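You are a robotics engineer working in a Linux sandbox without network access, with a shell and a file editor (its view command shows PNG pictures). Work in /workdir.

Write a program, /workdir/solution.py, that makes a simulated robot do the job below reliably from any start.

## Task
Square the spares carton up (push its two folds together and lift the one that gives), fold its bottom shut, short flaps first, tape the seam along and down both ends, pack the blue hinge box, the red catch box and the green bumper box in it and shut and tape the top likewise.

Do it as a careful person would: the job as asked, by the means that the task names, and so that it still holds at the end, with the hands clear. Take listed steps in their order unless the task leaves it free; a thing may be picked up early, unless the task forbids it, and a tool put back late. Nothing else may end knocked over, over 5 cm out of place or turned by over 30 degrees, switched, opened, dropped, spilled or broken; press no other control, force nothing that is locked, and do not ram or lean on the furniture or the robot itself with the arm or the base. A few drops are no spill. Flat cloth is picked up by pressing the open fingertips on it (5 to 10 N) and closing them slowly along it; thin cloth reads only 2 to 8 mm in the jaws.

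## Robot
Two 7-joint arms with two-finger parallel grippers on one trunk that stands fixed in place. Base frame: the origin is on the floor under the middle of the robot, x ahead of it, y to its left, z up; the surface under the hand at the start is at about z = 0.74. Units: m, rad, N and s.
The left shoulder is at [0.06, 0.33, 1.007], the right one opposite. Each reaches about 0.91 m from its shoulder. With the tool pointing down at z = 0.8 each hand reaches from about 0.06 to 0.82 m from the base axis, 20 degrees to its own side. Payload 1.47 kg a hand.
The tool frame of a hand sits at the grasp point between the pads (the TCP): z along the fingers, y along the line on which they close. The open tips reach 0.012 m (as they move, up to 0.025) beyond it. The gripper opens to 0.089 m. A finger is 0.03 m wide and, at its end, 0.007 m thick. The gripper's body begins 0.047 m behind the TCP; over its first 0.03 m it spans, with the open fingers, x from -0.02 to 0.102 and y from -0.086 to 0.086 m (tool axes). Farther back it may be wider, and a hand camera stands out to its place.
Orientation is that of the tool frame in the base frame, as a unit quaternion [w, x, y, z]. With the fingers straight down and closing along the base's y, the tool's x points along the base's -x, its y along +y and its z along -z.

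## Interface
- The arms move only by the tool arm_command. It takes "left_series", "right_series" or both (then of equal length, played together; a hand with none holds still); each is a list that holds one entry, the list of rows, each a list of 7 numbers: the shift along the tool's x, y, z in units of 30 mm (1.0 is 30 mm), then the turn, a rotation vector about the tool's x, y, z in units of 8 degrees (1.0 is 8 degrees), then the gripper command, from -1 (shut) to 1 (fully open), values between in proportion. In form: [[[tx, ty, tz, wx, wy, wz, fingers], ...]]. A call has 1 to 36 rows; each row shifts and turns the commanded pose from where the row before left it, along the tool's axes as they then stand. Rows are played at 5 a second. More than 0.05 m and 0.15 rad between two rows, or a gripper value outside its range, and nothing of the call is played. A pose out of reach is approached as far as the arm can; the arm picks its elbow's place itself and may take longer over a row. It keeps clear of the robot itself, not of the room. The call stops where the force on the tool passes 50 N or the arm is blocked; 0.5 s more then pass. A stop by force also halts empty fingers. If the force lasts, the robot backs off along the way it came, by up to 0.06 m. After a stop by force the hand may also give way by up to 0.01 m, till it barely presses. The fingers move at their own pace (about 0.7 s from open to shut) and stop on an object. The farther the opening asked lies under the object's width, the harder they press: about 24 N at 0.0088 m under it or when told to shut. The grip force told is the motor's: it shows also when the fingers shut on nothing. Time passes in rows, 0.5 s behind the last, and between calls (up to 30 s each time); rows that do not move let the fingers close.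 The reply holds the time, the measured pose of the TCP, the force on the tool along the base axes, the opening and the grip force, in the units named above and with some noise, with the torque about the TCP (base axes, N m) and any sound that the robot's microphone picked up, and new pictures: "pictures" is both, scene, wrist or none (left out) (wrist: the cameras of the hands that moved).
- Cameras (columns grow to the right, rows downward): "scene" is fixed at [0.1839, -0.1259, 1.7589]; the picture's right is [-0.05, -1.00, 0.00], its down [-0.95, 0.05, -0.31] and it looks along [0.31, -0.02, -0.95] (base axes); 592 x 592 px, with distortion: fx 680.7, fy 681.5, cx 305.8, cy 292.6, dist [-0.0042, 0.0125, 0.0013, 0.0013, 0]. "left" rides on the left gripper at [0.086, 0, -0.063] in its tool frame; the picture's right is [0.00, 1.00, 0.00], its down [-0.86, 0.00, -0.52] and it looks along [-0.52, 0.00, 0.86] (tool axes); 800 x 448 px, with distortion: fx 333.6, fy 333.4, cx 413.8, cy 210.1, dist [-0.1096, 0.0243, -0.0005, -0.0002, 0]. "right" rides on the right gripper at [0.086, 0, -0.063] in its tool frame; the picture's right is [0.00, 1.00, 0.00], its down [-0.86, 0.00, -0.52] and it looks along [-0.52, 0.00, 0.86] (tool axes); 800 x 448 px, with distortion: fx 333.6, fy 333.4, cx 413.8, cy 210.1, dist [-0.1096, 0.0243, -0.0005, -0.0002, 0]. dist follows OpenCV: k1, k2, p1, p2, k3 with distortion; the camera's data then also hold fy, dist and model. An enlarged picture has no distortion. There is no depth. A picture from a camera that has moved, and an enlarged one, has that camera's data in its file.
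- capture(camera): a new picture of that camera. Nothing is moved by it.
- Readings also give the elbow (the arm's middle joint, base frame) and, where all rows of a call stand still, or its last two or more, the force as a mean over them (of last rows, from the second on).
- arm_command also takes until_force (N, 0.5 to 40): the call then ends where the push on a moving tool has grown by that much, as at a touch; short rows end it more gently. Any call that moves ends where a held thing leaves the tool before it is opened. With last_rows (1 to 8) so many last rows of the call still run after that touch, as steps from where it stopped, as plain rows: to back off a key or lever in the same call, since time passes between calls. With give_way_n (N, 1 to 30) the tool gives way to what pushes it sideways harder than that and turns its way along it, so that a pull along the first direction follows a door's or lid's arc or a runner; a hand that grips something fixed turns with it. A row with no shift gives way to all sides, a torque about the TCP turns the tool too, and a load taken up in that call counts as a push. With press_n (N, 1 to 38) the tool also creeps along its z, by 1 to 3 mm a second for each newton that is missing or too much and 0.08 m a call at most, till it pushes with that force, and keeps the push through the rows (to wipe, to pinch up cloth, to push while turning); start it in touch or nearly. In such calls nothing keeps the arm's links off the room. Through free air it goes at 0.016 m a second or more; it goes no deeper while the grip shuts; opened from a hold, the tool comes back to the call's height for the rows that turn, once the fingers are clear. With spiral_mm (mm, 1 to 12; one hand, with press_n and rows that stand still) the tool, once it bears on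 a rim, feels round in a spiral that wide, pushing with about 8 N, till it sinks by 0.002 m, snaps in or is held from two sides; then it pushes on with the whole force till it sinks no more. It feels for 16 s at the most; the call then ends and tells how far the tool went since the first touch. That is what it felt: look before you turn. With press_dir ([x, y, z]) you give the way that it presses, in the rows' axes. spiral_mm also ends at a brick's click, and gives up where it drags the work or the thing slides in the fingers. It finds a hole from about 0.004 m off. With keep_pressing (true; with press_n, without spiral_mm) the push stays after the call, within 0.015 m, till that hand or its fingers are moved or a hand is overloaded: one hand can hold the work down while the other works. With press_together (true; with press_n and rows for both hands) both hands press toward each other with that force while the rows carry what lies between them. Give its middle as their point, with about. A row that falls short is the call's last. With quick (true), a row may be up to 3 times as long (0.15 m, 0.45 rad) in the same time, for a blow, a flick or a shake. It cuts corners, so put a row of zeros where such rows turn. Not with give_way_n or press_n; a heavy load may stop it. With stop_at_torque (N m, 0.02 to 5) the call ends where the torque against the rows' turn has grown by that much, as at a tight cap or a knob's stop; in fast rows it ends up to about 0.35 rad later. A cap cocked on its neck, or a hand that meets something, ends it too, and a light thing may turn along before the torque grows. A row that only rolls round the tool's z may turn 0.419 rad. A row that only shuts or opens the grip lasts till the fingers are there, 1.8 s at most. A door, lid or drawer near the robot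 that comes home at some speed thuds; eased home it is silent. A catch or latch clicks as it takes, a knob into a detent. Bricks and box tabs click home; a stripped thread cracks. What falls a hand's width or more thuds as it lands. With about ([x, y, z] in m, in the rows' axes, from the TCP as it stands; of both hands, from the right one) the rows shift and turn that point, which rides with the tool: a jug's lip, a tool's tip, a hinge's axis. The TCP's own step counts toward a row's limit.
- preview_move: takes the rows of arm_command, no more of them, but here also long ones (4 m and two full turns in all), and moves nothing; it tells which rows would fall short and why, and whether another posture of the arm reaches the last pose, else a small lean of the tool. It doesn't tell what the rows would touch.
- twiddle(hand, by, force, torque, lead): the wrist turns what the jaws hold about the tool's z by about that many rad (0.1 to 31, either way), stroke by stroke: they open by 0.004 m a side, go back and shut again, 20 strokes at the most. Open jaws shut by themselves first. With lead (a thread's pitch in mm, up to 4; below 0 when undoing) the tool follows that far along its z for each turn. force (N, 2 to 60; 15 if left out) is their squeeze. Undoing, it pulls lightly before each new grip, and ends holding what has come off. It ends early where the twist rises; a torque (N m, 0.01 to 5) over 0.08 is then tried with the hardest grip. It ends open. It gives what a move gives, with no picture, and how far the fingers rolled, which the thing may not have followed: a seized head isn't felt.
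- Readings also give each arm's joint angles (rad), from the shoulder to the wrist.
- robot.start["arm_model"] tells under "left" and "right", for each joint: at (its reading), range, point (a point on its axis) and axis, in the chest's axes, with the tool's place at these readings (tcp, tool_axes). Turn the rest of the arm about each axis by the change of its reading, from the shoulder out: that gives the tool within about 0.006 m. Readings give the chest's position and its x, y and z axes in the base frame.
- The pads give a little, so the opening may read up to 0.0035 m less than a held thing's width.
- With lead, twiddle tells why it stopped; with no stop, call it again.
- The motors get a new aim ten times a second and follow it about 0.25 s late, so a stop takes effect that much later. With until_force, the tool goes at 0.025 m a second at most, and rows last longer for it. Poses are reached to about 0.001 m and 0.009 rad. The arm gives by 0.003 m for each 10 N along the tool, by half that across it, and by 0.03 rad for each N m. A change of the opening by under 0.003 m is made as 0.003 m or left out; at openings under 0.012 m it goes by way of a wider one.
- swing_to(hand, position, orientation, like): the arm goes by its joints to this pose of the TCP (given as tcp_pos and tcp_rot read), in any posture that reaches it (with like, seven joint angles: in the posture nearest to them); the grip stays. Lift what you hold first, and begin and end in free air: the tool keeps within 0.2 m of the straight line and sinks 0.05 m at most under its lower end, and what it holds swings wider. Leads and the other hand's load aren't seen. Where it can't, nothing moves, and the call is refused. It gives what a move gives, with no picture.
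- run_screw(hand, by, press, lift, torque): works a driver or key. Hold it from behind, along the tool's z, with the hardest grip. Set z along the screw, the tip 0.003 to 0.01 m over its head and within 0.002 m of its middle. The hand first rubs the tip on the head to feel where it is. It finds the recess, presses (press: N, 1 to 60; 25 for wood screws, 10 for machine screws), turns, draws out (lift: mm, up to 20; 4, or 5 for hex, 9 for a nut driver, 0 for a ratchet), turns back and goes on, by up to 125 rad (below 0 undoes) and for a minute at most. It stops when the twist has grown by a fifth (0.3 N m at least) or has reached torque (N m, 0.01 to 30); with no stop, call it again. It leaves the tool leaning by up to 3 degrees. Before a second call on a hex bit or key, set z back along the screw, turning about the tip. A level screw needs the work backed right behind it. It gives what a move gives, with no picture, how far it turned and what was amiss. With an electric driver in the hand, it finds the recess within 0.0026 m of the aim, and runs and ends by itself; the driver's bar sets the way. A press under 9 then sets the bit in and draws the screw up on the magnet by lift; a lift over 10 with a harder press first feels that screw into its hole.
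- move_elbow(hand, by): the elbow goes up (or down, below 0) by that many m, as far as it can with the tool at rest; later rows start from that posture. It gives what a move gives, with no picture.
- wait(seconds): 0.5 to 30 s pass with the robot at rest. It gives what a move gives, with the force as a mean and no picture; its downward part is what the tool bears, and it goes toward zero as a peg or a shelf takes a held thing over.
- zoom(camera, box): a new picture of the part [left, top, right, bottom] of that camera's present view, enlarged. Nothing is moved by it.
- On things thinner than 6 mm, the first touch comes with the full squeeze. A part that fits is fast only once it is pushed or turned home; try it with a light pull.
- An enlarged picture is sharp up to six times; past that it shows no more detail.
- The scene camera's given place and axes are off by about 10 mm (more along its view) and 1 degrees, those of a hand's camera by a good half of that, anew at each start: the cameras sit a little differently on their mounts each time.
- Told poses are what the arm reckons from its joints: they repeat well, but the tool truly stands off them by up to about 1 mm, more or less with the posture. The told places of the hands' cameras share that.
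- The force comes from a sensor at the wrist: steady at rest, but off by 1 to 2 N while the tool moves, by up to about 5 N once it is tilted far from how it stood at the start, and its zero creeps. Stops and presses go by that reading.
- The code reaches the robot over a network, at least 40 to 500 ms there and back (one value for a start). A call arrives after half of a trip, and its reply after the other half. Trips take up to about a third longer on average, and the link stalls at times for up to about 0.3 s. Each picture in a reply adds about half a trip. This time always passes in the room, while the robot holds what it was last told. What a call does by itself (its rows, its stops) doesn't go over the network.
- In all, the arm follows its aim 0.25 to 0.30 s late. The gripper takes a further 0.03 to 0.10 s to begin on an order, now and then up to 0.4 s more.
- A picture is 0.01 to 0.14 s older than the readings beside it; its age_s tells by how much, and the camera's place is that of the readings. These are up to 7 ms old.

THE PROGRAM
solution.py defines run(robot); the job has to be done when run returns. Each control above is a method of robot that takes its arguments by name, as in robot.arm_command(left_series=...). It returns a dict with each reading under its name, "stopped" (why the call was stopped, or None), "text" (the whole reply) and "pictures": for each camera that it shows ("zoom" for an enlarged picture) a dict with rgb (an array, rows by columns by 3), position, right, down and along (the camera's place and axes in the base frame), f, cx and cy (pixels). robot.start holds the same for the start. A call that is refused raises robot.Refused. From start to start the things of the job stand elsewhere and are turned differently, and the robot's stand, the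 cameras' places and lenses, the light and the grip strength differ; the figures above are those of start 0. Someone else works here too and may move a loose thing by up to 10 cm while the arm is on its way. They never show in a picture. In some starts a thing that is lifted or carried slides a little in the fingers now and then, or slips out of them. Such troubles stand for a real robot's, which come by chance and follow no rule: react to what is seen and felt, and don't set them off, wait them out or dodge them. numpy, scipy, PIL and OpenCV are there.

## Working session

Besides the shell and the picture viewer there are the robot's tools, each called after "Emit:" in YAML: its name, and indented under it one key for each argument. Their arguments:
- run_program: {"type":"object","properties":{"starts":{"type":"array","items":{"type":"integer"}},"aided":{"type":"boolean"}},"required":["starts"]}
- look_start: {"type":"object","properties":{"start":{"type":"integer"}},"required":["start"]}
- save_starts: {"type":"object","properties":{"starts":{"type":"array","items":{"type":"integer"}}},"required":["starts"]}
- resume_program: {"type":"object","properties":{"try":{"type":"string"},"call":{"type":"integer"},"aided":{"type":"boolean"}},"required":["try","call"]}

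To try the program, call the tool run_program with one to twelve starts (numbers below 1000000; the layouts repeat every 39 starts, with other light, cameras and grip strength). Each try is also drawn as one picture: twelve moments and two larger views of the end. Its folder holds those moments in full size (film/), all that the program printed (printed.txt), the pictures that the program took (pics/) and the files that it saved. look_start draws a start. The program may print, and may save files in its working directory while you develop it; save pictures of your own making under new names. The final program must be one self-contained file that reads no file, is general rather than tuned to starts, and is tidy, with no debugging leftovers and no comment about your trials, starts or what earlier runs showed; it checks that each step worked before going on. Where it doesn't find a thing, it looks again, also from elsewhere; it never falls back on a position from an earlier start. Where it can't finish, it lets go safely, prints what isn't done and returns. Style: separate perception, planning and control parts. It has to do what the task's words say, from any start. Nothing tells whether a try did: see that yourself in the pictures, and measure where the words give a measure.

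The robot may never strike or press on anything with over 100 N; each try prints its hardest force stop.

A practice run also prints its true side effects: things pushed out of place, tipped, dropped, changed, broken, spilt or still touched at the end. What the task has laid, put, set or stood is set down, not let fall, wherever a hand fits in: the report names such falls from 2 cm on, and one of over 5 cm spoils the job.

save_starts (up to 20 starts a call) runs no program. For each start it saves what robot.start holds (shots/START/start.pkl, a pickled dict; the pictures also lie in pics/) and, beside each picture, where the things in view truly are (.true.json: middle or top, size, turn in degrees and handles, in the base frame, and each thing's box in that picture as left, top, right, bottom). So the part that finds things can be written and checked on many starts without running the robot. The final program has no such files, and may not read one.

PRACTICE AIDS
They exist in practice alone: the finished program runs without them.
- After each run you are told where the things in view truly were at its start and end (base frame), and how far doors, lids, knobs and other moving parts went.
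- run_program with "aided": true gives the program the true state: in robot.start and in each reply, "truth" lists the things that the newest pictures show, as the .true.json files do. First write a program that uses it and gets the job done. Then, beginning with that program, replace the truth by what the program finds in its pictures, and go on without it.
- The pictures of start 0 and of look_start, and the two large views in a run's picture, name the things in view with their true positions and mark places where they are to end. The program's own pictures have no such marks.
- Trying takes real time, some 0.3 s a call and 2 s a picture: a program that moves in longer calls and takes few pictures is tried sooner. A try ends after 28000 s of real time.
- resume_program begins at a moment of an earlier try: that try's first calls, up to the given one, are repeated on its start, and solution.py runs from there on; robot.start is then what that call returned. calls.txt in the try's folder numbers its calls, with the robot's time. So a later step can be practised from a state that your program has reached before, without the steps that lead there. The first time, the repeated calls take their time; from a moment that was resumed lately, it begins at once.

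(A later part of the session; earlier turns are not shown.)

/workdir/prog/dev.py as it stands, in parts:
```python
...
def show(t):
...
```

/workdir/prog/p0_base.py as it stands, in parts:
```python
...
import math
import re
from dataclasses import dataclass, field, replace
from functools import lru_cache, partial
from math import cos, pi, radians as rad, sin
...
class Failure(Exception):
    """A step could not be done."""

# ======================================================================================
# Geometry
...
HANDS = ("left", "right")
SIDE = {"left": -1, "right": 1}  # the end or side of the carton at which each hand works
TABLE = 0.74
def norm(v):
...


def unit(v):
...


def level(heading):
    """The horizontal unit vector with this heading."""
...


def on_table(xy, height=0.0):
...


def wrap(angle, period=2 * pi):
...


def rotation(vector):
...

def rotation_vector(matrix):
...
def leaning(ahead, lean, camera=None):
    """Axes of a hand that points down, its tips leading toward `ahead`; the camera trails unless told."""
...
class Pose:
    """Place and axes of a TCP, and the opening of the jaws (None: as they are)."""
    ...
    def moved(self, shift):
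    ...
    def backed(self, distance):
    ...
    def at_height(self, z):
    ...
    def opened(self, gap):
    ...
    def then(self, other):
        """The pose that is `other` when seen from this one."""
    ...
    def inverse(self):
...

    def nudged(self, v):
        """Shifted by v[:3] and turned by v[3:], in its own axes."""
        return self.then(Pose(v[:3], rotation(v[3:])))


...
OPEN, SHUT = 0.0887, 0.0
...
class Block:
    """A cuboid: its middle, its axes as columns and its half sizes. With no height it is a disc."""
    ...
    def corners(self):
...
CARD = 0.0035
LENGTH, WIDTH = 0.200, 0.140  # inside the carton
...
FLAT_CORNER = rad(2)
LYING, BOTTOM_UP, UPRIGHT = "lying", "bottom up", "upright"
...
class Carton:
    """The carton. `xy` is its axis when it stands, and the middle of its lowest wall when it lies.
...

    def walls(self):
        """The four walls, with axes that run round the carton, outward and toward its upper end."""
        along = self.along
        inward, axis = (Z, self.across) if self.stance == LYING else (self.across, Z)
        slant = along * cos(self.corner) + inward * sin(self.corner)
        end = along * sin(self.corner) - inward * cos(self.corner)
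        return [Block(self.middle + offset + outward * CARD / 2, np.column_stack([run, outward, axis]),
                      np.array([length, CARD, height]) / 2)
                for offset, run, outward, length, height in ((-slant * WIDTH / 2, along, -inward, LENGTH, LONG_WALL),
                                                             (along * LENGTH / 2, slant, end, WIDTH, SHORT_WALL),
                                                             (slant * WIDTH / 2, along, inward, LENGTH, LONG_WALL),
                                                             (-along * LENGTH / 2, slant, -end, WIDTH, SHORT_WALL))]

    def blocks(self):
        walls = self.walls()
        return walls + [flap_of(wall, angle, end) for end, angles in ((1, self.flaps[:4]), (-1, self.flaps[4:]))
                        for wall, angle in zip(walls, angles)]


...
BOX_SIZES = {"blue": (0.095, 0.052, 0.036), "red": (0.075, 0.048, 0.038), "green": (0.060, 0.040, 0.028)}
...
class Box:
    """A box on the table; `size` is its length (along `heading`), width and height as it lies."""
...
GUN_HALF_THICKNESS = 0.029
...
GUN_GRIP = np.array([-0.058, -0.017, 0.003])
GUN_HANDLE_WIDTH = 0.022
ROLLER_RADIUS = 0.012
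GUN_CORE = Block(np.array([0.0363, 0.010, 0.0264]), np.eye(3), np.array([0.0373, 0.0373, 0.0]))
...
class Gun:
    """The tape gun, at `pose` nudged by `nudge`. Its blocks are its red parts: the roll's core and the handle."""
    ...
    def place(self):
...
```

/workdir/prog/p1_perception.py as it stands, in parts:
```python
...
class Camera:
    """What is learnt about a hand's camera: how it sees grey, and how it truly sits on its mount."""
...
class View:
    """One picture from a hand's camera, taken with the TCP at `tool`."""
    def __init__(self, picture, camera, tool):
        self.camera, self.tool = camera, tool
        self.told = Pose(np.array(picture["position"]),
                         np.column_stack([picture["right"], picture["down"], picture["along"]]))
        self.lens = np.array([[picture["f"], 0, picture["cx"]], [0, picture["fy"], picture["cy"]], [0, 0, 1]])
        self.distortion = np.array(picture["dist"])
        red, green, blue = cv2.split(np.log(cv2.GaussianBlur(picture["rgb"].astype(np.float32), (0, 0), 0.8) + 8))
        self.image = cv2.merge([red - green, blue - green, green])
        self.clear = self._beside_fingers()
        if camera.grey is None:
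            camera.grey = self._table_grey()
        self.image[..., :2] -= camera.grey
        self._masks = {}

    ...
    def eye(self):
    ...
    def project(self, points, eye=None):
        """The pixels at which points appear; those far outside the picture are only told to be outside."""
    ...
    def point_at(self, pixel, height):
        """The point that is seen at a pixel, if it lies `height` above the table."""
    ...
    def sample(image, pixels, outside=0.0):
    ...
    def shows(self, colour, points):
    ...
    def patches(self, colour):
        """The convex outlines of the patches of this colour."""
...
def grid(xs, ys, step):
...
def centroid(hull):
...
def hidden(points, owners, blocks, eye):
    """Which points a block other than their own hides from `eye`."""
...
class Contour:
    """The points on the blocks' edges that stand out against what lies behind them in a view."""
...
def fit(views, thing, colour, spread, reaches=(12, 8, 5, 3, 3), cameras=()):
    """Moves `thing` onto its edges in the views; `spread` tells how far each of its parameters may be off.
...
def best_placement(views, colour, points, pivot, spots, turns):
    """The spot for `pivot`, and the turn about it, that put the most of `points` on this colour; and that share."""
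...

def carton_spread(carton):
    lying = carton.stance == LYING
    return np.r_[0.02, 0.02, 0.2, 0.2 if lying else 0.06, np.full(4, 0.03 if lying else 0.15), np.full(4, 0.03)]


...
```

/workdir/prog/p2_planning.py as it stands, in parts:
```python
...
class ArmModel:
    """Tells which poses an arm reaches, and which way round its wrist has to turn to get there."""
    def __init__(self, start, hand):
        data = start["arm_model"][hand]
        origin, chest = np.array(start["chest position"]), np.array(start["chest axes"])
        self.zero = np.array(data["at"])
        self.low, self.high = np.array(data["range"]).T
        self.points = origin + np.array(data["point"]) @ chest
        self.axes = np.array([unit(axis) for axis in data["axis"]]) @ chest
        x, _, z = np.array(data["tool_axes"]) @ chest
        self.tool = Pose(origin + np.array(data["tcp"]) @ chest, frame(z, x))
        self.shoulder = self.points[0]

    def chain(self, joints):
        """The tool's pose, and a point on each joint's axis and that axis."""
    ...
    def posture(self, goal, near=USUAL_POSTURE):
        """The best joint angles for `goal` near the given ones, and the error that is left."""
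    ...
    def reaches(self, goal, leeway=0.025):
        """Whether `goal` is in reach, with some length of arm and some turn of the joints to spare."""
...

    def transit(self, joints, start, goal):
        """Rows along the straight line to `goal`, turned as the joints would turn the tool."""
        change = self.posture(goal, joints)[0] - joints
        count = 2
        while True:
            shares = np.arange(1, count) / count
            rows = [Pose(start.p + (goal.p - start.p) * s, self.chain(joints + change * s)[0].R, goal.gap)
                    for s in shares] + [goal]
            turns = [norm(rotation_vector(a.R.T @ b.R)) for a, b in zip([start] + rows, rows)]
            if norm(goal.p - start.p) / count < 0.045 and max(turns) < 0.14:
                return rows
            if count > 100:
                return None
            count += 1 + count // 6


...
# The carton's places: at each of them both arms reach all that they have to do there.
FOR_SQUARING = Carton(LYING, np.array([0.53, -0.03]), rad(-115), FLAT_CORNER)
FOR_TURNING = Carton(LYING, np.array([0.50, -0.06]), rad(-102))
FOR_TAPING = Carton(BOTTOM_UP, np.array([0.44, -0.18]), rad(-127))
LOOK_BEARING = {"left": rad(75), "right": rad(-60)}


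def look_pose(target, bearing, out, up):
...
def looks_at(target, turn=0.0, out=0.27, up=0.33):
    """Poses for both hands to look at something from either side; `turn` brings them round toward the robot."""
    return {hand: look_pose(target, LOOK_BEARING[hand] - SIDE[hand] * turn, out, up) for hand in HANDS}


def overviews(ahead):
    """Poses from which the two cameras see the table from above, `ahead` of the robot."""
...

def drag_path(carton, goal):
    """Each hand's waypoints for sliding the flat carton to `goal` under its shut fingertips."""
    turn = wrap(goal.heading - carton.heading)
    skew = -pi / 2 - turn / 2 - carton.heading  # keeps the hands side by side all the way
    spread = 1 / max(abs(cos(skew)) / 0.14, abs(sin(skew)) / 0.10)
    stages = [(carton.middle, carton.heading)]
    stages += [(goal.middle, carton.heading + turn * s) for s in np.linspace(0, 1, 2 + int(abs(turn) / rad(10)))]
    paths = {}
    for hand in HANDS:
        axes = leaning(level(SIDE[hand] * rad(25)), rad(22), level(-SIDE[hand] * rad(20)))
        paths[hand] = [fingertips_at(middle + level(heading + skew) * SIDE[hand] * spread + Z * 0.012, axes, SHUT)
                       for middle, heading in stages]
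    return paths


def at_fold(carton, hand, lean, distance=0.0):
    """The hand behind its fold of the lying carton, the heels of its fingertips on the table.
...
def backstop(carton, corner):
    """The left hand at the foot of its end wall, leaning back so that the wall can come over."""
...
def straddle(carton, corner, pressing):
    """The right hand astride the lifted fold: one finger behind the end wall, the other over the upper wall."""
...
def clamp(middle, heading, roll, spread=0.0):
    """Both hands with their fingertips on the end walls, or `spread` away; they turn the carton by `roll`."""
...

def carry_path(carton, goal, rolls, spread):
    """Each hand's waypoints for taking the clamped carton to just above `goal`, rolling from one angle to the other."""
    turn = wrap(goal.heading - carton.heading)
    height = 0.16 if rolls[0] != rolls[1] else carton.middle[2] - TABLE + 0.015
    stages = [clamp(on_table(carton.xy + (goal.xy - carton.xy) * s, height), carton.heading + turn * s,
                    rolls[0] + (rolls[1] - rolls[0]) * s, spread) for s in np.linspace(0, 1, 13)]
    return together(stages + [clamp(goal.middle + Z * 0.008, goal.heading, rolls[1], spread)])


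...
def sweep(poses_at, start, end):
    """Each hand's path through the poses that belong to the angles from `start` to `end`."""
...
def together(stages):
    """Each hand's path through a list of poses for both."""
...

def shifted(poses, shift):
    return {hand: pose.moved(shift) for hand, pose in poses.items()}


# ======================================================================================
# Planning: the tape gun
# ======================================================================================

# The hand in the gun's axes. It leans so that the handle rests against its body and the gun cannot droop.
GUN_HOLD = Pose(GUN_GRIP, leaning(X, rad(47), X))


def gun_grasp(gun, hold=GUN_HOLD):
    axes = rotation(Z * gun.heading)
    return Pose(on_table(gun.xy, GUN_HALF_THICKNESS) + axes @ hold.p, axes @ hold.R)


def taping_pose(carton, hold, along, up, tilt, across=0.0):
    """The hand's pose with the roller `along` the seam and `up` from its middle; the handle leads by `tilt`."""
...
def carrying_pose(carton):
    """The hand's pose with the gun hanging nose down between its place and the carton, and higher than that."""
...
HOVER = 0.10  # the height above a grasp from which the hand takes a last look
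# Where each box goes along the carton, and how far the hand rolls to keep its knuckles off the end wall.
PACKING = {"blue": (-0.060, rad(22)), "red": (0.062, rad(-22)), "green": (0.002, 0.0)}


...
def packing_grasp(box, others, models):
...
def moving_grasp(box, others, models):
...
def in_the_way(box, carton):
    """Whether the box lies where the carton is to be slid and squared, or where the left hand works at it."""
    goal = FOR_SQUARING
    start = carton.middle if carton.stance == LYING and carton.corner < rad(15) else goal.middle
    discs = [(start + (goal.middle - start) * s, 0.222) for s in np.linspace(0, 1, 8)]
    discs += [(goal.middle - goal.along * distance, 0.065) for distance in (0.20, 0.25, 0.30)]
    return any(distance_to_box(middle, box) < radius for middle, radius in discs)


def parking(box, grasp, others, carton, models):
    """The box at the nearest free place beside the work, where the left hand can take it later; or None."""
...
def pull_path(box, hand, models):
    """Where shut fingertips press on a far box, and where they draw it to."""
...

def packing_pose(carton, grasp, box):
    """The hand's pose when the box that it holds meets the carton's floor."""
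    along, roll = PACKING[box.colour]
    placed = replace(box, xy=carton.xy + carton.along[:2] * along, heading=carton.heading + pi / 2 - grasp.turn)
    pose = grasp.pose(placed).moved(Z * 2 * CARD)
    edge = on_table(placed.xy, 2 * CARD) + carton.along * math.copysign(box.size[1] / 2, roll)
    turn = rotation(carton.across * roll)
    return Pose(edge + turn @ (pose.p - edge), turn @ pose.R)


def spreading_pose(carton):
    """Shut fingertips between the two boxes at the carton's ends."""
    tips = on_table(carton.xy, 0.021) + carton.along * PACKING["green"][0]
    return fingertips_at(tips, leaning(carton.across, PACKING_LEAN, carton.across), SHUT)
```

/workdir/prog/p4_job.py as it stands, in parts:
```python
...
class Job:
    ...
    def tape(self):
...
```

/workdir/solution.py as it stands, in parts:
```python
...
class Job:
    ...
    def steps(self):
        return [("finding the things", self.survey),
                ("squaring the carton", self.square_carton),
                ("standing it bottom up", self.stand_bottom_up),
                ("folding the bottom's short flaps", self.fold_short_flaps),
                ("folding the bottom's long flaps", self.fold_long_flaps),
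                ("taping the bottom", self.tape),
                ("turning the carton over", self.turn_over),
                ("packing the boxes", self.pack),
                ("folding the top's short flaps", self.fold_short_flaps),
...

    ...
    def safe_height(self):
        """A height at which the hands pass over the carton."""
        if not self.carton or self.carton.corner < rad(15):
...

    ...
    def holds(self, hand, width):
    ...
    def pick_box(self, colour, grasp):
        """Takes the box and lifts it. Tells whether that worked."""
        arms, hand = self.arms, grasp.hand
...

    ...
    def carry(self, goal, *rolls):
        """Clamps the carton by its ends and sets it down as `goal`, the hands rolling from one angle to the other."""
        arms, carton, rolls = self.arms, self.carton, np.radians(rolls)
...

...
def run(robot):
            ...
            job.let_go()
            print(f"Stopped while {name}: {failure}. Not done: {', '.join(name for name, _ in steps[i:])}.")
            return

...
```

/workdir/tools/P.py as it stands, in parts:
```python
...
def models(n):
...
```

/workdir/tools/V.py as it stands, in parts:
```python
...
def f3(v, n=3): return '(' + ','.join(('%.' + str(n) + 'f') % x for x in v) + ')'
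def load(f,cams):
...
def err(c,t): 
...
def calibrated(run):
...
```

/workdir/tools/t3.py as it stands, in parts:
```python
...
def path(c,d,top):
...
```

```bash
cd /workdir; cp -r prog /workdir/prog_ctx4; python3 - <<'E'
f='prog/p1_perception.py'; s=open(f).read()
i=s.index('def carton_spread(carton)')
s=s[:i]+'''SURE = 0.55  # a fit that the views bear out this well is trusted
TABLE_SPOTS = grid((0.2, 0.9), (-0.5, 0.4), 0.016)


def best_of(fits):
    return max(fits, key=lambda found: found[1], default=(None, 0.0))


def place_carton(views, guess, spots, turns):
    """The guessed carton at the place where its colour is seen, and how much of it has that colour there."""
    points = np.vstack([block.points([(-1, -0.33, 0.33, 1), (0,), (-1, 1)], inset=0.01) for block in guess.blocks()])
    xy, turn, share = best_placement(views, "card", points, on_table(guess.xy), spots, turns)
    return replace(guess, xy=xy, heading=guess.heading + turn), share


def spot_flat_carton(views):
    """Roughly where the flat carton lies, but not which way round."""
    return place_carton(views, Carton(LYING, np.zeros(2), 0.0, FLAT_CORNER), TABLE_SPOTS, np.radians(np.arange(0, 180, 6)))


def find_flat_carton(views, cameras):
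    """The flat carton, whose slots tell which way round it lies. The cameras are calibrated on it."""
    found, _ = spot_flat_carton(views)
    turned = replace(found, xy=2 * found.middle[:2] - found.xy, heading=found.heading - pi)

    def calibrate(carton):
        return fit(views, carton, "card", np.r_[0.02, 0.02, 0.2, np.full(9, 0.002)], (30, 20, 14, 9, 6, 4, 3, 3), cameras)
    return calibrate(best_of(map(calibrate, (found, turned)))[0])


def fit_carton(views, guess):
    """The carton as it is near the guess, its upper flaps at whatever angles they have."""
    lying = guess.stance == LYING
    spread = np.r_[0.02, 0.02, 0.2, 0.2 if lying else 0.06, np.full(4, 0.03 if lying else 0.15), np.full(4, 0.03)]
    carton, _ = fit(views, guess, "card", spread)
    for i in () if lying else (0, 2, 1, 3):
        carton = max((carton.with_flap(i, angle) for angle in np.radians(np.arange(-72, 94, 3))),
                     key=lambda trial: flap_support(views, trial, i) - 8 * abs(trial.flaps[i] - guess.flaps[i]))
    return fit(views, carton, "card", spread, (5, 3, 3))


def flap_support(views, carton, i):
    blocks = carton.blocks()
    face = blocks[4 + i].points([np.linspace(-1, 1, 7), (0,), (0, 1)], inset=0.004)
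    return sum((Contour(view, blocks, [4 + i]).support("card") - 0.4).sum() - 4 * (view.shows("card", face) == 0).sum()
               for view in views)


def find_carton(views, guesses):
    """The carton, which should be like the first guess but may be like another, and may have moved."""
    found = fit_carton(views, guesses[0])
    if found[1] > 0.66:
        return found
    guesses = guesses + [replace(guess, corner=rad(corner)) for guess in guesses[:1] if guess.stance == LYING
                         for corner in (2, 25, 45, 65, 85)]
    placed = [place_carton(views, guess, guess.xy + grid((-0.18, 0.18), (-0.18, 0.18), 0.015),
                           np.radians(np.arange(-42, 43, 7)))[0] for guess in guesses]
    return best_of([found] + [fit_carton(views, guess) for guess in placed])


def tape_contrast(view, points, aside):
    """By how much the picture is more orange at the points than to either side of them; 0 where it does not show them."""
    pixels = [view.project(points + aside * offset) for offset in (-0.01, 0.01, -0.042, 0.042)]
    tints = [view.sample(view.image, where)[:, :2] for where in pixels]
    redder, bluer = ((tints[0] + tints[1] - tints[2] - tints[3]) / 2).T
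    shown = np.all([view.sample(view.clear, where) == 1 for where in pixels], axis=0)
    return shown * (redder + 0.5 * np.maximum(-bluer, 0))


def find_tape(views, carton):
    """For the seam and for each end wall below it, the share of it that shows tape."""
    stretches = [(Z, carton.top + np.outer(np.linspace(-0.09, 0.09, 13), carton.along))]
    stretches += [(outward, carton.top + outward * (LENGTH / 2 + CARD) - np.outer(np.linspace(0.016, 0.04, 5), Z))
                  for outward in (-carton.along, carton.along)]
    return [np.mean(np.max([tape_contrast(view, points, carton.across) * (unit(view.eye.p - points[0]) @ outward > 0.25)
                            for view in views], axis=0) > 0.07) for outward, points in stretches]


def overlap(view, hull, box):
    """How nearly a patch has the outline of the box (0 to 1)."""
    outline = cv2.convexHull(view.project(box.blocks()[0].corners()).astype(np.float32))
    common, _ = cv2.intersectConvexConvex(hull, outline)
    return common / (cv2.contourArea(hull) + cv2.contourArea(outline) - common)


def fit_box(view, guess, reaches=(8, 5, 3, 3)):
    return fit([view], guess, guess.colour, np.array([0.01, 0.01, 0.3]), reaches)


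def find_box(views, colour, gun=None):
    """The box of this colour on the table, whichever face it lies on. The gun's red parts are passed over."""
    length, width, height = BOX_SIZES[colour]
    guesses = []
    for view in views:
        for hull in view.patches(colour):
            for size in ((length, width, height), (length, height, width), (width, height, length)):
                middle = view.point_at(centroid(hull), size[2] / 2)
                if (0.15 < middle[0] < 1.05 and -0.8 < middle[1] < 0.55
                        and not (gun and any(norm(middle - part.middle) < 0.05 for part in gun.blocks()))):
                    boxes = [Box(colour, middle[:2], heading, size) for heading in np.radians(np.arange(0, 180, 12))]
                    guesses += [(overlap(view, hull, box), view, hull, box) for box in boxes]
    fits = []
    for _, view, hull, guess in sorted(guesses, key=lambda g: -g[0])[:15]:
        box, support = fit_box(view, guess)
        fits.append((box, support * overlap(view, hull, box) * (1.0 if box.size[2] == height else 0.85)))
    return best_of(fits)


def shows_inside(views, carton, colour):
    """Whether a box of this colour is seen inside the open carton."""
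    inside = Block(on_table(carton.xy, 0.04), rotation(Z * carton.heading), np.array([LENGTH, WIDTH, 0.0]) / 2)
    points = inside.points([np.linspace(-1, 1, 40), np.linspace(-1, 1, 28), (0,)], inset=0.002)
    return any(((view.shows(colour, points) == 1) & ~hidden(points, -1, carton.blocks(), view.eye.p)).sum() > 12
               for view in views)


def find_gun(views):
    """The gun on the table, found by the red core of its roll and its red handle."""
    core, handle = Gun.lying(np.zeros(2), 0.0).blocks()
    points = np.vstack([core.middle + [level(a) * 0.03 for a in np.arange(0, 2 * pi, pi / 5)],
                        handle.points([np.linspace(-1, 1, 10), (0,), (1,)], inset=0.004)])
    fits = []
    for view in views:
        spots = [view.point_at(centroid(hull), core.middle[2] - TABLE)[:2] for hull in view.patches("red")]
        if spots:
            xy, turn, share = best_placement([view], "red", points, core.middle, np.array(spots),
                                             np.radians(np.arange(0, 360, 2)))
            guess = Gun.lying(xy - (rotation(Z * turn) @ GUN_CORE.middle)[:2], turn)
            gun, support = fit([view], guess, "red", np.array([0.01, 0.01, 1e-4, 1e-4, 1e-4, 0.1]), (8, 5, 3, 3))
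            fits.append((gun, support * share))
    return best_of(fits)


def find_gun_hold(view, hold):
    """Where the hand is in the axes of the gun that it holds about as `hold` says."""
    spread = np.array([0.01, 0.002, 0.01, 0.03, 0.2, 0.03])
    gun, support = best_of(fit([view], Gun(view.tool.then(guess.inverse())), "red", spread, (40, 25, 15, 8, 5, 3, 3))
                           for guess in [hold] + [hold.moved(X * slide) for slide in (-0.015, 0.015)])
    return gun.place.inverse().then(view.tool), support
'''
open(f,'w').write(s)
f='prog/p0_base.py'; s=open(f).read()
s=s.replace('''    def walls(self):
        """The four''','''    def with_flap(self, i, angle):
        return replace(self, flaps=np.where(np.arange(8) == i, angle, self.flaps))

    def is_at(self, place, distance, angle):
        return (self.stance == place.stance and norm(self.xy - place.xy) < distance
                and abs(wrap(self.heading - place.heading)) < angle)

    def walls(self):
        """The four''')
open(f,'w').write(s)
E
cat > /tmp/e.py <<'E'
exec(open('/workdir/tools/V.py').read())
for cal,runs in (('052_start3',['052_start3']),('039_start1',['044_start1','048_start1'])):
    cams,*_=calibrated(cal)
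    for run in runs:
      for g in sorted(glob.glob(f'/workdir/runs/{run}/looks/*carton*')):
        tag,vs,more=load(g,cams); t=more['result']
        if t.stance==LYING: continue
        t0=time.time(); c,q=find_carton(vs,[more['guess']]); 
        print(run,os.path.basename(g)[:4],'q%.2f'%q,err(c,t),'tape',f3(find_tape(vs,c),2),[k for k in BOX_SIZES if c.stance==UPRIGHT and shows_inside(vs,c,k)],'%.1f'%(time.time()-t0))
for run in ('039_start1','052_start2','052_start3','050_start4'):
    cams,vs,t,(c,q),_=calibrated(run); T={x['name']:x for v in vs for x in v.truth}
    g,q=find_gun(vs); print(run,'gun',f3(g.place.p),T.get('red tape gun',{}).get('centre'),'%.2f'%q)
    for col in BOX_SIZES:
        b,q=find_box(vs,col,g); t=[x for k,x in T.items() if k.startswith(col) and 'box' in k][0]
        print('  ',col,f3((b.xy-t['centre'][:2])*1000,1),round(math.degrees(wrap(b.heading-rad(t['yaw']),pi)),1),b.size,'%.2f'%q)
E
python3 /tmp/e.py
```

```text
052_start3 0136 q0.84 d(0.6,0.4) h0.2 a-0.2/89 fl(-2,-1,1,-0) tape (1.00,0.00,0.00) [] 2.0
052_start3 0145 q0.87 d(1.1,-0.0) h0.6 a-0.0/89 fl(-1,1,1,0) tape (0.15,0.00,0.00) [] 1.9
052_start3 0161 q0.77 d(1.5,-0.4) h0.5 a-0.2/88 fl(-5,-5,1,-6) tape (0.00,0.00,0.00) [] 1.0
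052_start3 0213 q0.71 d(0.8,-0.2) h0.5 a-0.2/87 fl(-6,-0,2,0) tape (1.00,1.00,0.00) [] 2.1
052_start3 0238 q0.83 d(0.5,-1.3) h0.2 a-0.2/93 fl(1,0,-0,-2) tape (0.85,0.00,0.00) ['red'] 2.2
052_start3 0251 q0.83 d(1.5,0.3) h0.3 a-0.1/93 fl(-2,-0,1,-0) tape (0.38,0.00,0.00) ['red'] 2.4
052_start3 0261 q0.84 d(0.8,-0.2) h-0.1 a0.2/92 fl(-0,-1,0,-0) tape (0.38,0.00,0.00) [] 2.8
052_start3 0283 q0.83 d(0.9,0.0) h0.1 a0.3/93 fl(0,1,1,-0) tape (0.15,0.00,0.00) ['blue'] 2.9
052_start3 0305 q0.82 d(1.0,-0.1) h0.1 a0.2/93 fl(0,0,0,-0) tape (0.38,0.00,0.00) ['blue', 'red'] 2.9
052_start3 0315 q0.84 d(0.9,0.1) h0.1 a0.1/93 fl(-0,-1,0,-0) tape (0.46,0.00,0.00) ['blue', 'red'] 2.9
052_start3 0338 q0.84 d(0.6,0.0) h0.1 a-0.1/93 fl(0,1,0,-0) tape (0.54,0.00,0.00) ['blue', 'red'] 2.9
052_start3 0347 q0.86 d(1.2,-0.4) h0.1 a0.2/92 fl(-0,-0,1,0) tape (0.15,0.00,0.00) ['red'] 2.6
052_start3 0363 q0.79 d(1.2,-0.5) h0.1 a-0.5/91 fl(-5,-7,0,-7) tape (0.00,0.00,0.00) [] 1.4
052_start3 0418 q0.63 d(1.1,0.8) h0.4 a0.1/91 fl(-5,-8,-5,-3) tape (1.00,1.00,0.00) [] 5.3
044_start1 0161 q0.73 d(0.2,0.7) h0.3 a0.4/89 fl(-7,-9,0,-7) tape (0.00,0.00,0.00) [] 1.0
044_start1 0212 q0.72 d(-0.4,1.4) h0.5 a-0.5/88 fl(-3,1,-3,3) tape (1.00,1.00,0.00) [] 2.0
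044_start1 0237 q0.78 d(-0.2,0.7) h-0.2 a-0.8/93 fl(2,-0,-0,0) tape (0.77,0.00,0.00) ['red'] 2.2
044_start1 0251 q0.82 d(0.5,1.9) h0.0 a0.3/92 fl(-1,0,1,-1) tape (0.54,0.00,0.00) [] 2.9
048_start1 0261 q0.83 d(-0.8,1.5) h0.1 a-0.1/92 fl(0,-1,-1,-0) tape (0.62,0.00,0.00) [] 2.9
048_start1 0283 q0.81 d(-0.4,1.0) h0.1 a-0.0/92 fl(-0,-1,0,-0) tape (0.54,0.00,0.00) ['blue'] 3.0
048_start1 0305 q0.81 d(-0.3,1.3) h-0.2 a-0.2/93 fl(-0,-1,0,-0) tape (0.54,0.00,0.00) ['blue', 'red'] 2.9
048_start1 0315 q0.80 d(-0.5,1.4) h-0.2 a-0.1/93 fl(0,-1,0,-0) tape (0.54,0.00,0.00) ['blue', 'red'] 2.8
048_start1 0338 q0.82 d(-0.7,1.3) h-0.1 a-0.3/93 fl(0,-1,0,-0) tape (0.62,0.00,0.00) ['blue', 'red'] 2.9
048_start1 0348 q0.83 d(-0.2,1.5) h-0.1 a0.1/92 fl(-0,-0,0,-0) tape (0.23,0.00,0.00) ['blue', 'red'] 2.9
048_start1 0370 q0.74 d(-0.3,0.4) h0.1 a0.0/91 fl(-6,-6,1,-7) tape (0.00,0.00,0.00) [] 1.5
048_start1 0420 q0.68 d(-0.4,1.1) h0.1 a-0.2/91 fl(-3,3,1,-1) tape (1.00,1.00,0.00) [] 2.8
039_start1 gun (0.745,-0.533,0.769) [0.744, -0.538, 0.769] 0.68
   blue (1.2,0.8) -0.5 (0.095, 0.052, 0.036) 0.56
   red (1.7,0.6) 0.2 (0.075, 0.048, 0.038) 0.76
   green (2.3,0.1) -1.1 (0.06, 0.04, 0.028) 0.67
052_start2 gun (0.766,-0.567,0.769) [0.766, -0.568, 0.769] 0.92
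   blue (0.7,-0.8) -0.5 (0.095, 0.052, 0.036) 0.93
   red (1.5,-1.9) 0.0 (0.075, 0.048, 0.038) 0.89
   green (1.0,-2.0) -0.3 (0.06, 0.04, 0.028) 0.87
052_start3 gun (0.685,-0.515,0.769) [0.686, -0.515, 0.769] 0.85
   blue (-1.3,-0.3) -0.9 (0.095, 0.052, 0.036) 0.69
   red (-0.8,-0.2) 0.7 (0.075, 0.048, 0.038) 0.91
   green (-1.3,0.9) 0.8 (0.06, 0.028, 0.04) 0.64
050_start4 gun (0.568,-0.576,0.769) [0.567, -0.576, 0.769] 0.77
   blue (1.7,-16.2) -10.5 (0.095, 0.036, 0.052) 0.32
   red (-0.5,-1.8) 0.1 (0.075, 0.048, 0.038) 0.91
   green (-0.2,-1.0) -1.2 (0.06, 0.04, 0.028) 0.64
```

```bash
cd /workdir; python3 - <<'E'
import pickle,json,glob,numpy as np
L=pickle.load(open('out/layouts.pkl','rb')); print(type(L), L[0] if not isinstance(L,dict) else list(L.items())[0])
for n in range(39):
    T={}
    for f in glob.glob(f'/workdir/shots/{n}/**/*.true.json',recursive=True):
        d=json.load(open(f)); d=d if isinstance(d,list) else d.get('things',d)
        for t in d: T[t['name']]=t
    g=lambda k:(np.round(T[k]['centre'][:2],2).tolist(),round(T[k]['yaw'])) if k in T else None
    print(n,'leaf',g('leaflet'),'gun',g('red tape gun'),[g(k) for k in ('blue hinge box','red catch box','green bumper box') if g(k)[0][0]>.62 and g(k)[0][1]<.2])
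E
```

```text
<class 'list'> {'i': 0, 'xy': array([ 0.45334943, -0.17254834]), 'yaw': 161.0, 'T': {'blue hinge box': {'name': 'blue hinge box', 'centre': [0.481, 0.006, 0.758], 'size': [0.095, 0.052, 0.036], 'yaw': -152.0, 'tilt': 0, 'foot_top_z': [0.74, 0.776], 'box': [561, 118, 630, 211]}, 'spares carton inside': {'name': 'spares carton inside', 'top': [0.468, -0.13, 0.813], 'size': [0.188, 0.128], 'yaw': 161.0}, 'red catch box': {'name': 'red catch box', 'centre': [0.578, 0.165, 0.759], 'size': [0.075, 0.048, 0.038], 'yaw': 147.0, 'tilt': 0, 'foot_top_z': [0.74, 0.778], 'box': [645, 198, 722, 264]}, 'green bumper box': {'name': 'green bumper box', 'centre': [0.65, -0.047, 0.754], 'size': [0.06, 0.04, 0.028], 'yaw': 19.0, 'tilt': 0, 'foot_top_z': [0.74, 0.768], 'box': [509, 246, 547, 293]}, 'spares carton left top flap': {'name': 'spares carton left top flap', 'centre': [0.456, -0.26, 0.748], 'handles': [[0.447, -0.286, 0.748]], 'moves': 'turns', 'axis': [0.95, -0.32, -0.03], 'pivot': [0.467, -0.226, 0.748], 'now': 0.0, 'shut_open': [90.0, 0.0], 'box': [337, 76, 426, 196]}, 'spares carton front top flap': {'name': 'spares carton front top flap', 'centre': [0.426, -0.254, 0.742], 'handles': [[0.417, -0.28, 0.742]], 'moves': 'turns', 'axis': [-0.95, 0.32, 0.0], 'pivot': [0.437, -0.22, 0.742], 'now': 0.0, 'shut_open': [90.0, 0.0], 'box': [334, 69, 423, 179]}, 'spares carton left wall': {'name': 'spares carton left wall', 'centre': [0.482, -0.182, 0.748], 'moves': 'turns', 'axis': [0.32, 0.95, 0.0], 'pivot': [0.416, -0.16, 0.749], 'now': 2.0, 'shut_open': [90.0, 0.0], 'box': [389, 95, 504, 218]}, 'spares carton back top flap': {'name': 'spares carton back top flap', 'centre': [0.293, -0.209, 0.751], 'handles': [[0.285, -0.235, 0.751]], 'moves': 'turns', 'axis': [0.95, -0.32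, 0.0], 'pivot': [0.305, -0.175, 0.751], 'now': 0.0, 'shut_open': [90.0, 0.0], 'box': [361, -46, 475, 91]}, 'spares carton back wall': {'name': 'spares carton back wall', 'centre': [0.321, -0.127, 0.751], 'moves': 'turns', 'axis': [0.32, 0.95, 0.0], 'pivot': [0.227, -0.095, 0.749], 'now': 178.0, 'shut_open': [90.0, 0.0], 'box': [422, -47, 593, 126]}, 'spares carton left bottom flap': {'name': 'spares carton left bottom flap', 'centre': [0.509, -0.104, 0.748], 'handles': [[0.496, -0.071, 0.749]], 'moves': 'turns', 'axis': [-0.95, 0.32, 0.03], 'pivot': [0.497, -0.138, 0.748], 'now': 0.0, 'shut_open': [90.0, 0.0], 'box': [457, 125, 556, 231]}, 'spares carton back bottom flap': {'name': 'spares carton back bottom flap', 'centre': [0.349, -0.046, 0.751], 'handles': [[0.327, -0.009, 0.751]], 'moves': 'turns', 'axis': [-0.95, 0.32, 0.0], 'pivot': [0.338, -0.079, 0.751], 'now': 0.0, 'shut_open': [90.0, 0.0], 'box': [503, -45, 669, 144]}, 'spares carton front bottom flap': {'name': 'spares carton front bottom flap', 'centre': [0.481, -0.091, 0.742], 'handles': [[0.521, -0.075, 0.742]], 'moves': 'turns', 'axis': [0.95, -0.32, 0.0], 'pivot': [0.47, -0.125, 0.742], 'now': 0.0, 'shut_open': [90.0, 0.0], 'box': [503, 122, 557, 229]}}}
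0 leaf None gun None [([0.65, -0.05], 19)]
1 leaf None gun None [([0.69, 0.06], 129)]
2 leaf None gun None [([0.64, 0.03], -37), ([0.71, 0.14], -170)]
3 leaf None gun None [([0.8, 0.1], -101)]
4 leaf None gun None [([0.82, 0.02], 15)]
5 leaf None gun None [([0.66, 0.1], -59), ([0.77, 0.17], 117)]
6 leaf None gun None [([0.74, 0.12], -127)]
7 leaf None gun ([0.6, -0.51], 21) [([0.8, 0.01], 106), ([0.7, 0.16], -70)]
8 leaf ([0.96, -0.24], -90) gun ([0.61, -0.5], 25) [([0.65, 0.02], -41)]
9 leaf None gun ([0.52, -0.53], 12) [([0.66, -0.01], 171), ([0.72, -0.15], -158)]
10 leaf ([0.92, -0.12], -91) gun ([0.61, -0.58], 31) [([0.64, 0.02], 95), ([0.75, 0.11], -43)]
11 leaf ([0.93, -0.26], -92) gun ([0.58, -0.48], 26) [([0.65, 0.1], -27), ([0.8, 0.14], 10)]
12 leaf None gun None []
13 leaf None gun None [([0.66, 0.04], -25), ([0.79, 0.05], -27)]
14 leaf None gun None [([0.78, -0.01], -101)]
15 leaf None gun None [([0.74, 0.08], -48)]
16 leaf ([0.9, -0.13], -78) gun ([0.7, -0.5], 19) [([0.77, 0.17], 120)]
17 leaf None gun None [([0.76, 0.07], 128), ([0.83, -0.12], 106)]
18 leaf None gun ([0.56, -0.45], 22) [([0.68, 0.09], 163)]
19 leaf None gun None [([0.8, -0.01], -126)]
20 leaf None gun None [([0.73, 0.09], -43)]
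21 leaf None gun None [([0.74, 0.08], -73)]
22 leaf ([0.85, -0.23], -95) gun None [([0.75, 0.15], 47)]
23 leaf None gun None [([0.84, 0.1], 9), ([0.66, -0.02], 123)]
24 leaf None gun ([0.63, -0.46], 35) [([0.71, 0.09], 5)]
25 leaf None gun ([0.58, -0.49], 10) []
26 leaf None gun ([0.62, -0.55], 35) [([0.79, 0.04], 76)]
27 leaf None gun ([0.61, -0.41], 13) [([0.86, 0.18], 128), ([0.7, 0.1], -158)]
28 leaf ([0.86, -0.24], -87) gun ([0.57, -0.51], 15) [([0.75, 0.14], 77)]
29 leaf None gun None [([0.84, 0.02], -176), ([0.86, -0.1], -96)]
30 leaf ([0.86, -0.26], -94) gun ([0.57, -0.56], 9) [([0.72, 0.06], -119)]
31 leaf None gun None [([0.82, 0.03], -56), ([0.69, 0.08], -120), ([0.82, 0.18], -146)]
32 leaf None gun ([0.57, -0.56], 22) [([0.74, 0.13], -100)]
33 leaf None gun None [([0.71, 0.0], 94), ([0.7, 0.19], -149)]
34 leaf None gun None [([0.72, 0.12], -11)]
35 leaf None gun None [([0.66, 0.15], -126)]
36 leaf None gun None [([0.67, 0.14], -5), ([0.7, 0.02], -83)]
37 leaf ([0.91, -0.16], -90) gun ([0.6, -0.43], -7) [([0.65, 0.11], -29), ([0.82, 0.14], -94)]
38 leaf None gun ([0.6, -0.5], 28) [([0.76, 0.19], 103), ([0.68, 0.07], 123)]
```

```bash
cd /workdir; python3 - <<'E'
import cv2,glob,numpy as np
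ims=[]
for n in (9,17,29,14,19,4,10,31):
    f=glob.glob(f'/workdir/shots/{n}/**/*scene.png',recursive=True)[0]; im=cv2.imread(f)[:380,60:540]; cv2.putText(im,str(n),(5,25),0,.9,(0,0,255),2); ims.append(im)
cv2.imwrite('out/m.png',np.vstack([np.hstack(ims[:4]),np.hstack(ims[4:])]))
E
```

```text
(no output)
```

View /workdir/out/m.png

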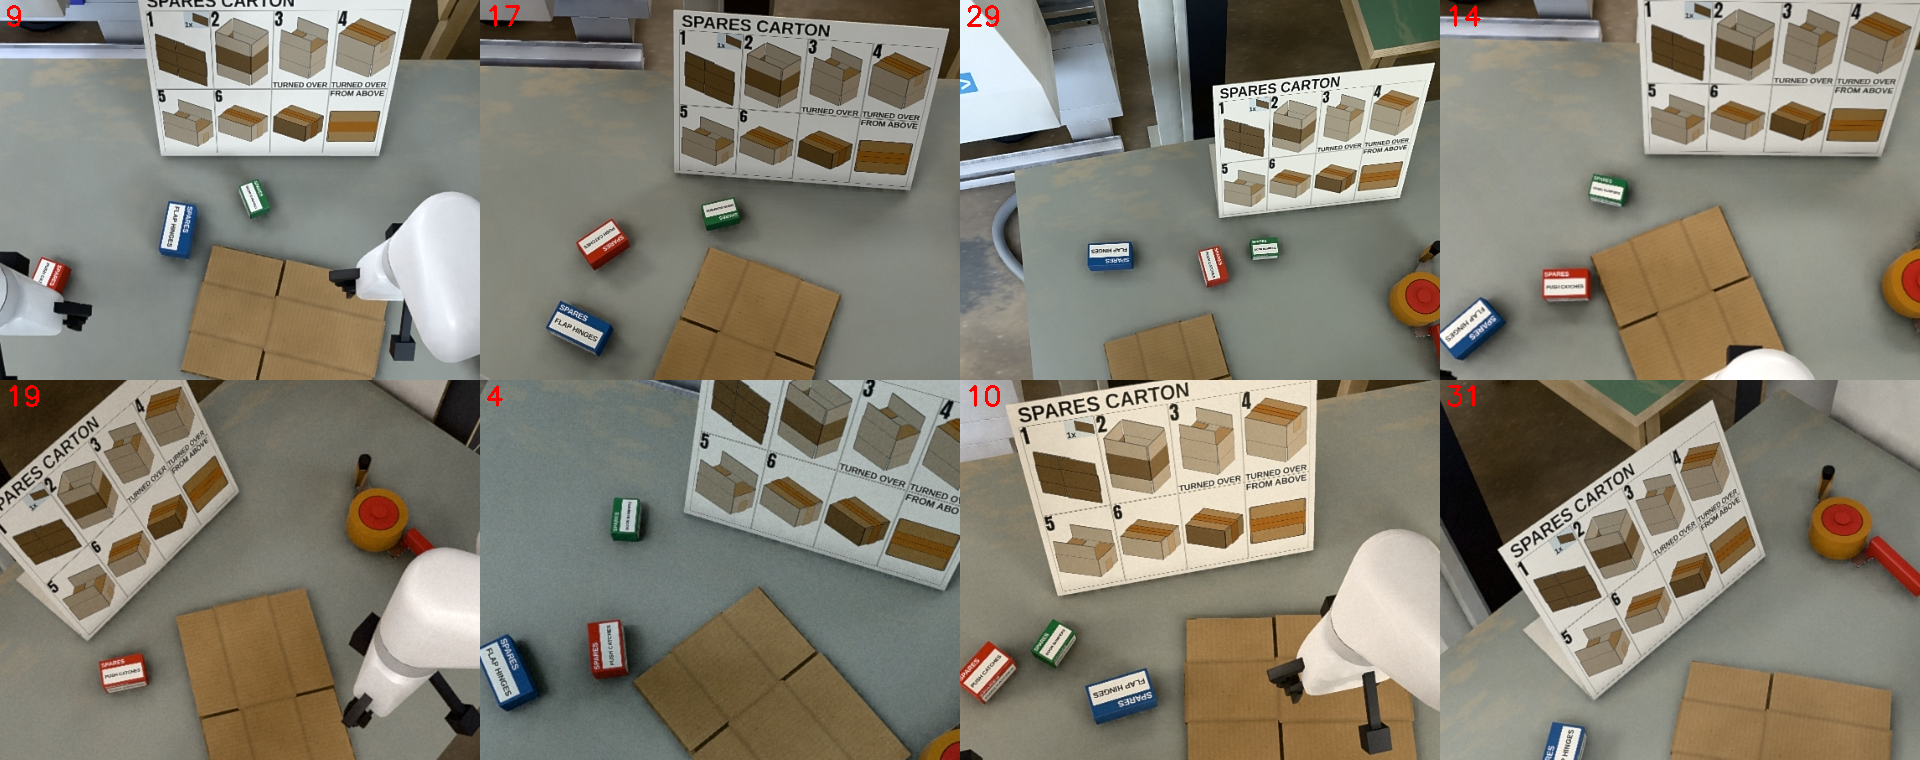

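```bash
cd /workdir; python3 - <<'E'
f='prog/p2_planning.py'; s=open(f).read()
def rep(a,b,n=1):
    global s
    assert s.count(a)>=1,a
    s=s.replace(a,b)
rep('''        self.low, self.high = np.array(data["range"]).T
''','''        self.low, self.high = np.array(data["range"]).T
        self.low[5] = -0.35  # the arm does not follow a line on which its wrist would flip over
''')
i=s.index('    def transit(self'); j=s.index('# ======',i)
s=s[:i]+'''    def within_reach(self, goal):
        """`goal`, drawn in toward the shoulder if the arm is too short for it."""
        inward = unit((self.shoulder - goal.p) * [1, 1, 0])
        while norm(goal.backed(0.2).p - self.shoulder) > 0.62 and not self.reaches(goal, 0.01):
            goal = goal.moved(inward * 0.03)
        return goal

    def transit(self, start, goal, joints, goal_joints):
        """Rows along the straight line to `goal`, turned as the joints would turn the tool; or None."""
        count = 2
        while count < 100:
            rows = [Pose(start.p + (goal.p - start.p) * s, self.chain(joints + (goal_joints - joints) * s)[0].R, goal.gap)
                    for s in np.arange(1, count) / count] + [goal]
            turns = [norm(rotation_vector(a.R.T @ b.R)) for a, b in zip([start] + rows, rows)]
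            if norm(goal.p - start.p) / count < 0.045 and max(turns) < 0.14:
                return rows
            count += 1 + count // 6
        return None


def is_contorted(joints, planned):
    """Whether the wrist has gone round the other way than planned, or the shoulder has wound itself up."""
    return abs(joints[4] - planned[4]) > 2.5 or abs(joints[0] - joints[2]) > 2.6


'''+s[j:]
rep('np.array([0.53, -0.03]), rad(-115), FLAT_CORNER)','np.array([0.525, -0.03]), rad(-109), FLAT_CORNER)')
rep('''LOOK_BEARING = {"left": rad(75), "right": rad(-60)}
''','''LOOK_BEARING = {"left": rad(75), "right": rad(-60)}
ASIDE = {hand: Pose(np.array([0.40, -0.40 * SIDE[hand], 1.05]), leaning(-X, 0.0), OPEN) for hand in HANDS}
''')
rep('''    """Poses for both hands to look at something from either side; `turn` brings them round toward the robot."""
''','''    """Poses for both hands to look at something from either side; `turn` brings them round toward the robot."""
    target = np.clip(target, [0.38, -0.25, TABLE], [0.58, 0.1, 1.0])
''')
rep('''def drag_path(carton, goal):
    """Each hand's waypoints for sliding the flat carton to `goal` under its shut fingertips."""
''','''def drag_path(carton, goal):
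    """Each hand's waypoints for sliding the carton to `goal`, pressed flat under its shut fingertips."""
    carton = replace(carton, corner=FLAT_CORNER)
''')
rep('''def carry_path(carton, goal''','''def next_carry(carton, stance):
    """The carton after one more carry on its way to stand for taping, and the angles between which the hands roll."""
    same, swapped = carton.flaps, np.roll(carton.flaps, 4)
    if carton.stance == stance:
        return replace(FOR_TAPING, stance=stance, flaps=same), np.radians([15, 15])
    if carton.stance == BOTTOM_UP:
        return replace(FOR_TURNING, flaps=swapped), np.radians([20, -70])
    if stance == BOTTOM_UP:
        return replace(FOR_TAPING, flaps=swapped), np.radians([-68, 22])
    return replace(FOR_TURNING, stance=UPRIGHT, flaps=same), np.radians([45, -45])


def carry_path(carton, goal''')
rep('''def shifted(poses, shift):
    return {hand: pose.moved(shift) for hand, pose in poses.items()}
''','''def shifted(poses, shift):
    return {hand: pose.moved(shift) for hand, pose in poses.items()}


def parted(poses, carton, distance):
    """The poses with each hand that much farther out toward its end of the carton."""
    return {hand: pose.moved(SIDE[hand] * carton.along * distance) for hand, pose in poses.items()}
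''')
rep('''GUN_HOLD = Pose(GUN_GRIP, leaning(X, rad(47), X))


def gun_grasp(gun, hold=GUN_HOLD):
    axes = rotation(Z * gun.heading)
    return Pose(on_table(gun.xy, GUN_HALF_THICKNESS) + axes @ hold.p, axes @ hold.R)
''','''GUN_HOLD = Pose(GUN_GRIP, leaning(X, rad(47), X))
GUN_GAP = 0.05


def above_gun(gun):
    return gun.place.then(GUN_HOLD).moved(Z * 0.12).backed(0.03).opened(OPEN)
''')
rep('''# Where each box goes along the carton, and how far the hand rolls to keep its knuckles off the end wall.
PACKING = {"blue": (-0.060, rad(22)), "red": (0.062, rad(-22)), "green": (0.002, 0.0)}
''','''# Where the boxes go along the carton, in turn, and how far the hand rolls to keep its knuckles off the end wall.
SLOTS = [(-0.060, rad(22)), (0.062, rad(-22)), (0.002, 0.0)]
''')
rep('''    start = carton.middle if carton.stance == LYING and carton.corner < rad(15) else goal.middle
''','''    start = replace(carton, corner=FLAT_CORNER).middle if carton.stance == LYING else goal.middle
''')
rep('''def packing_pose(carton, grasp, box):
    """The hand's pose when the box that it holds meets the carton's floor."""
    along, roll = PACKING[box.colour]
''','''def packing_path(carton, grasp, box, slot):
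    """The hand's poses above the carton, and when the box that it holds meets the carton's floor."""
    along, roll = slot
''')
rep('''    return Pose(edge + turn @ (pose.p - edge), turn @ pose.R)
''','''    pose = Pose(edge + turn @ (pose.p - edge), turn @ pose.R)
    return pose.moved(Z * 0.19 - carton.along * 0.03 * np.sign(roll)), pose
''')
rep('PACKING["green"][0]','SLOTS[2][0]')
open(f,'w').write(s)

f='prog/p0_base.py'; s=open(f).read()
rep('''    def nudged(self, v):''','''    def is_near(self, other, distance, angle):
        return norm(self.p - other.p) < distance and norm(rotation_vector(self.R.T @ other.R)) < angle

    def nudged(self, v):''')
rep('''    def blocks(self):
        return [Block(on_table(self.xy, self.size[2] / 2)''','''    def is_at(self, place, distance, angle):
        return (self.size == place.size and norm(self.xy - place.xy) < distance
                and abs(wrap(self.heading - place.heading, pi)) < angle)

    def blocks(self):
        return [Block(on_table(self.xy, self.size[2] / 2)''')
rep('import re\n','import re\nfrom contextlib import suppress\n')
open(f,'w').write(s)

f='prog/p1_perception.py'; s=open(f).read()
rep("self.camera, self.tool = camera, tool","self.picture, self.camera, self.tool = picture, camera, tool")
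rep("else 0.85)))","else 0.7)))")
open(f,'w').write(s)
E
cat > prog/p3_control.py <<'E'


# ======================================================================================
# Control
# ======================================================================================

ROW_SECONDS, ROW_SHIFT, ROW_TURN, MOST_ROWS = 0.2, 0.03, rad(8), 36
TOUCHED, BLOCKED, TOO_FAR, DROPPED = "met something", "was blocked", "could not reach", "lost what it held"


class Arms:
    """Moves the two hands along paths given in the base frame, and keeps the latest readings."""

    def __init__(self, robot):
        self.robot = robot
        self.readings = dict(robot.start)
        self.models = {hand: ArmModel(robot.start, hand) for hand in HANDS}
        self.aim = {hand: self.pose(hand) for hand in HANDS}
        self.loads = {}  # the width of what a hand holds

    # ---- readings

    def _note(self, reply):
        self.readings.update(reply)
        return reply

    def pose(self, hand):
        w, x, y, z = self.readings[hand + "_tcp_rot"]
        return Pose(np.array(self.readings[hand + "_tcp_pos"]), Rotation.from_quat([x, y, z, w]).as_matrix(),
                    min(self.readings[hand + "_finger_gap"], OPEN))

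    def forces(self):
        return {hand: np.array(self.readings[hand + "_ft_force"]) for hand in HANDS}

    def joints(self, hand):
        return np.array(self.readings[hand + "_joint angles"])

    def picture(self, hand):
        return self._note(self.robot.capture(camera=hand))["pictures"][hand]

    def wait(self, seconds):
        self._note(self.robot.wait(seconds=seconds))

    # ---- playing rows

    def _settle(self, *hands):
        """Takes the measured poses as the commanded ones, as the robot does after a stop."""
        for hand in hands:
            self.aim[hand] = self.pose(hand).opened(self.aim[hand].gap)

    def _rows(self, hand, poses):
        rows = []
        for pose in poses:
            last = self.aim[hand]
            self.aim[hand] = pose = pose.opened(last.gap if pose.gap is None else pose.gap)
            shift = last.R.T @ (pose.p - last.p) / ROW_SHIFT
            turn = rotation_vector(last.R.T @ pose.R) / ROW_TURN
            rows.append([*shift.tolist(), *turn.tolist(), float(np.clip(2 * pose.gap / OPEN - 1, -1, 1))])
        return rows

    def _lost_a_load(self):
        before = len(self.loads)
        self.loads = {hand: width for hand, width in self.loads.items() if self.pose(hand).gap > width / 2}
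        return len(self.loads) < before

    def _play(self, paths, **options):
        """Plays one pose a row. Returns None, or why it ended early."""
        row, count = 0, len(next(iter(paths.values())))
        while row < count:
            series = {hand + "_series": [self._rows(hand, path[row:row + MOST_ROWS])] for hand, path in paths.items()}
            reply = self._note(self.robot.arm_command(pictures="none", **series, **options))
            stopped, too_far = reply["stopped"], "out of reach" in reply["text"]
            self._settle(*(HANDS if stopped else paths if too_far else ()))
            if self._lost_a_load():
                return DROPPED
            if not stopped:
                if too_far:
                    return TOO_FAR
                row += MOST_ROWS
            elif "left the tool" in stopped:  # also told when fingers merely cease to press on something
                row += max(int(re.search(r"row (\d+)", stopped).group(1)) - 1, 0)
            else:
                return TOUCHED if "as much as was asked" in stopped else BLOCKED
        return None

    # ---- moves

    def attempt(self, paths, speed=0.15, spin=0.6, hold=1, **options):
        """Goes through each hand's waypoints, the hands in step. Returns None, or why it ended early."""
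        paths = {hand: path if isinstance(path, list) else [path] for hand, path in paths.items()}
        rows = {hand: [] for hand in paths}
        here = {hand: self.aim[hand] for hand in paths}
        for i in range(max(map(len, paths.values()))):
            there = {hand: path[min(i, len(path) - 1)] for hand, path in paths.items()}
            turns = {hand: rotation_vector(here[hand].R.T @ there[hand].R) for hand in paths}
            seconds = max(max(norm(there[hand].p - here[hand].p) / speed, norm(turns[hand]) / spin) for hand in paths)
            steps = max(1, math.ceil(seconds / ROW_SECONDS))
            for hand in paths:
                a, b = here[hand], there[hand]
                rows[hand] += [Pose(a.p + (b.p - a.p) * s, a.R @ rotation(turns[hand] * s), b.gap)
                               for s in np.arange(1, steps + 1) / steps]
            here = there
        return self._play({hand: path + path[-1:] * hold for hand, path in rows.items()}, **options)

    def move(self, paths, **options):
        """As `attempt`, for paths that have to be followed to their end."""
        why = self.attempt(paths, **options)
        if why:
            raise Failure(f"a hand {why}")

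    def approach(self, paths, force=7.0):
        """Goes slowly along paths that should be free, but are not if something has been moved."""
        self.move(paths, speed=0.025, until_force=force)

    def touch(self, paths, force=3.0, speed=0.025):
        """Goes along the paths until a hand meets something. Tells whether one did."""
        why = self.attempt(paths, speed=speed, hold=0, until_force=force)
        if why in (TOO_FAR, DROPPED):
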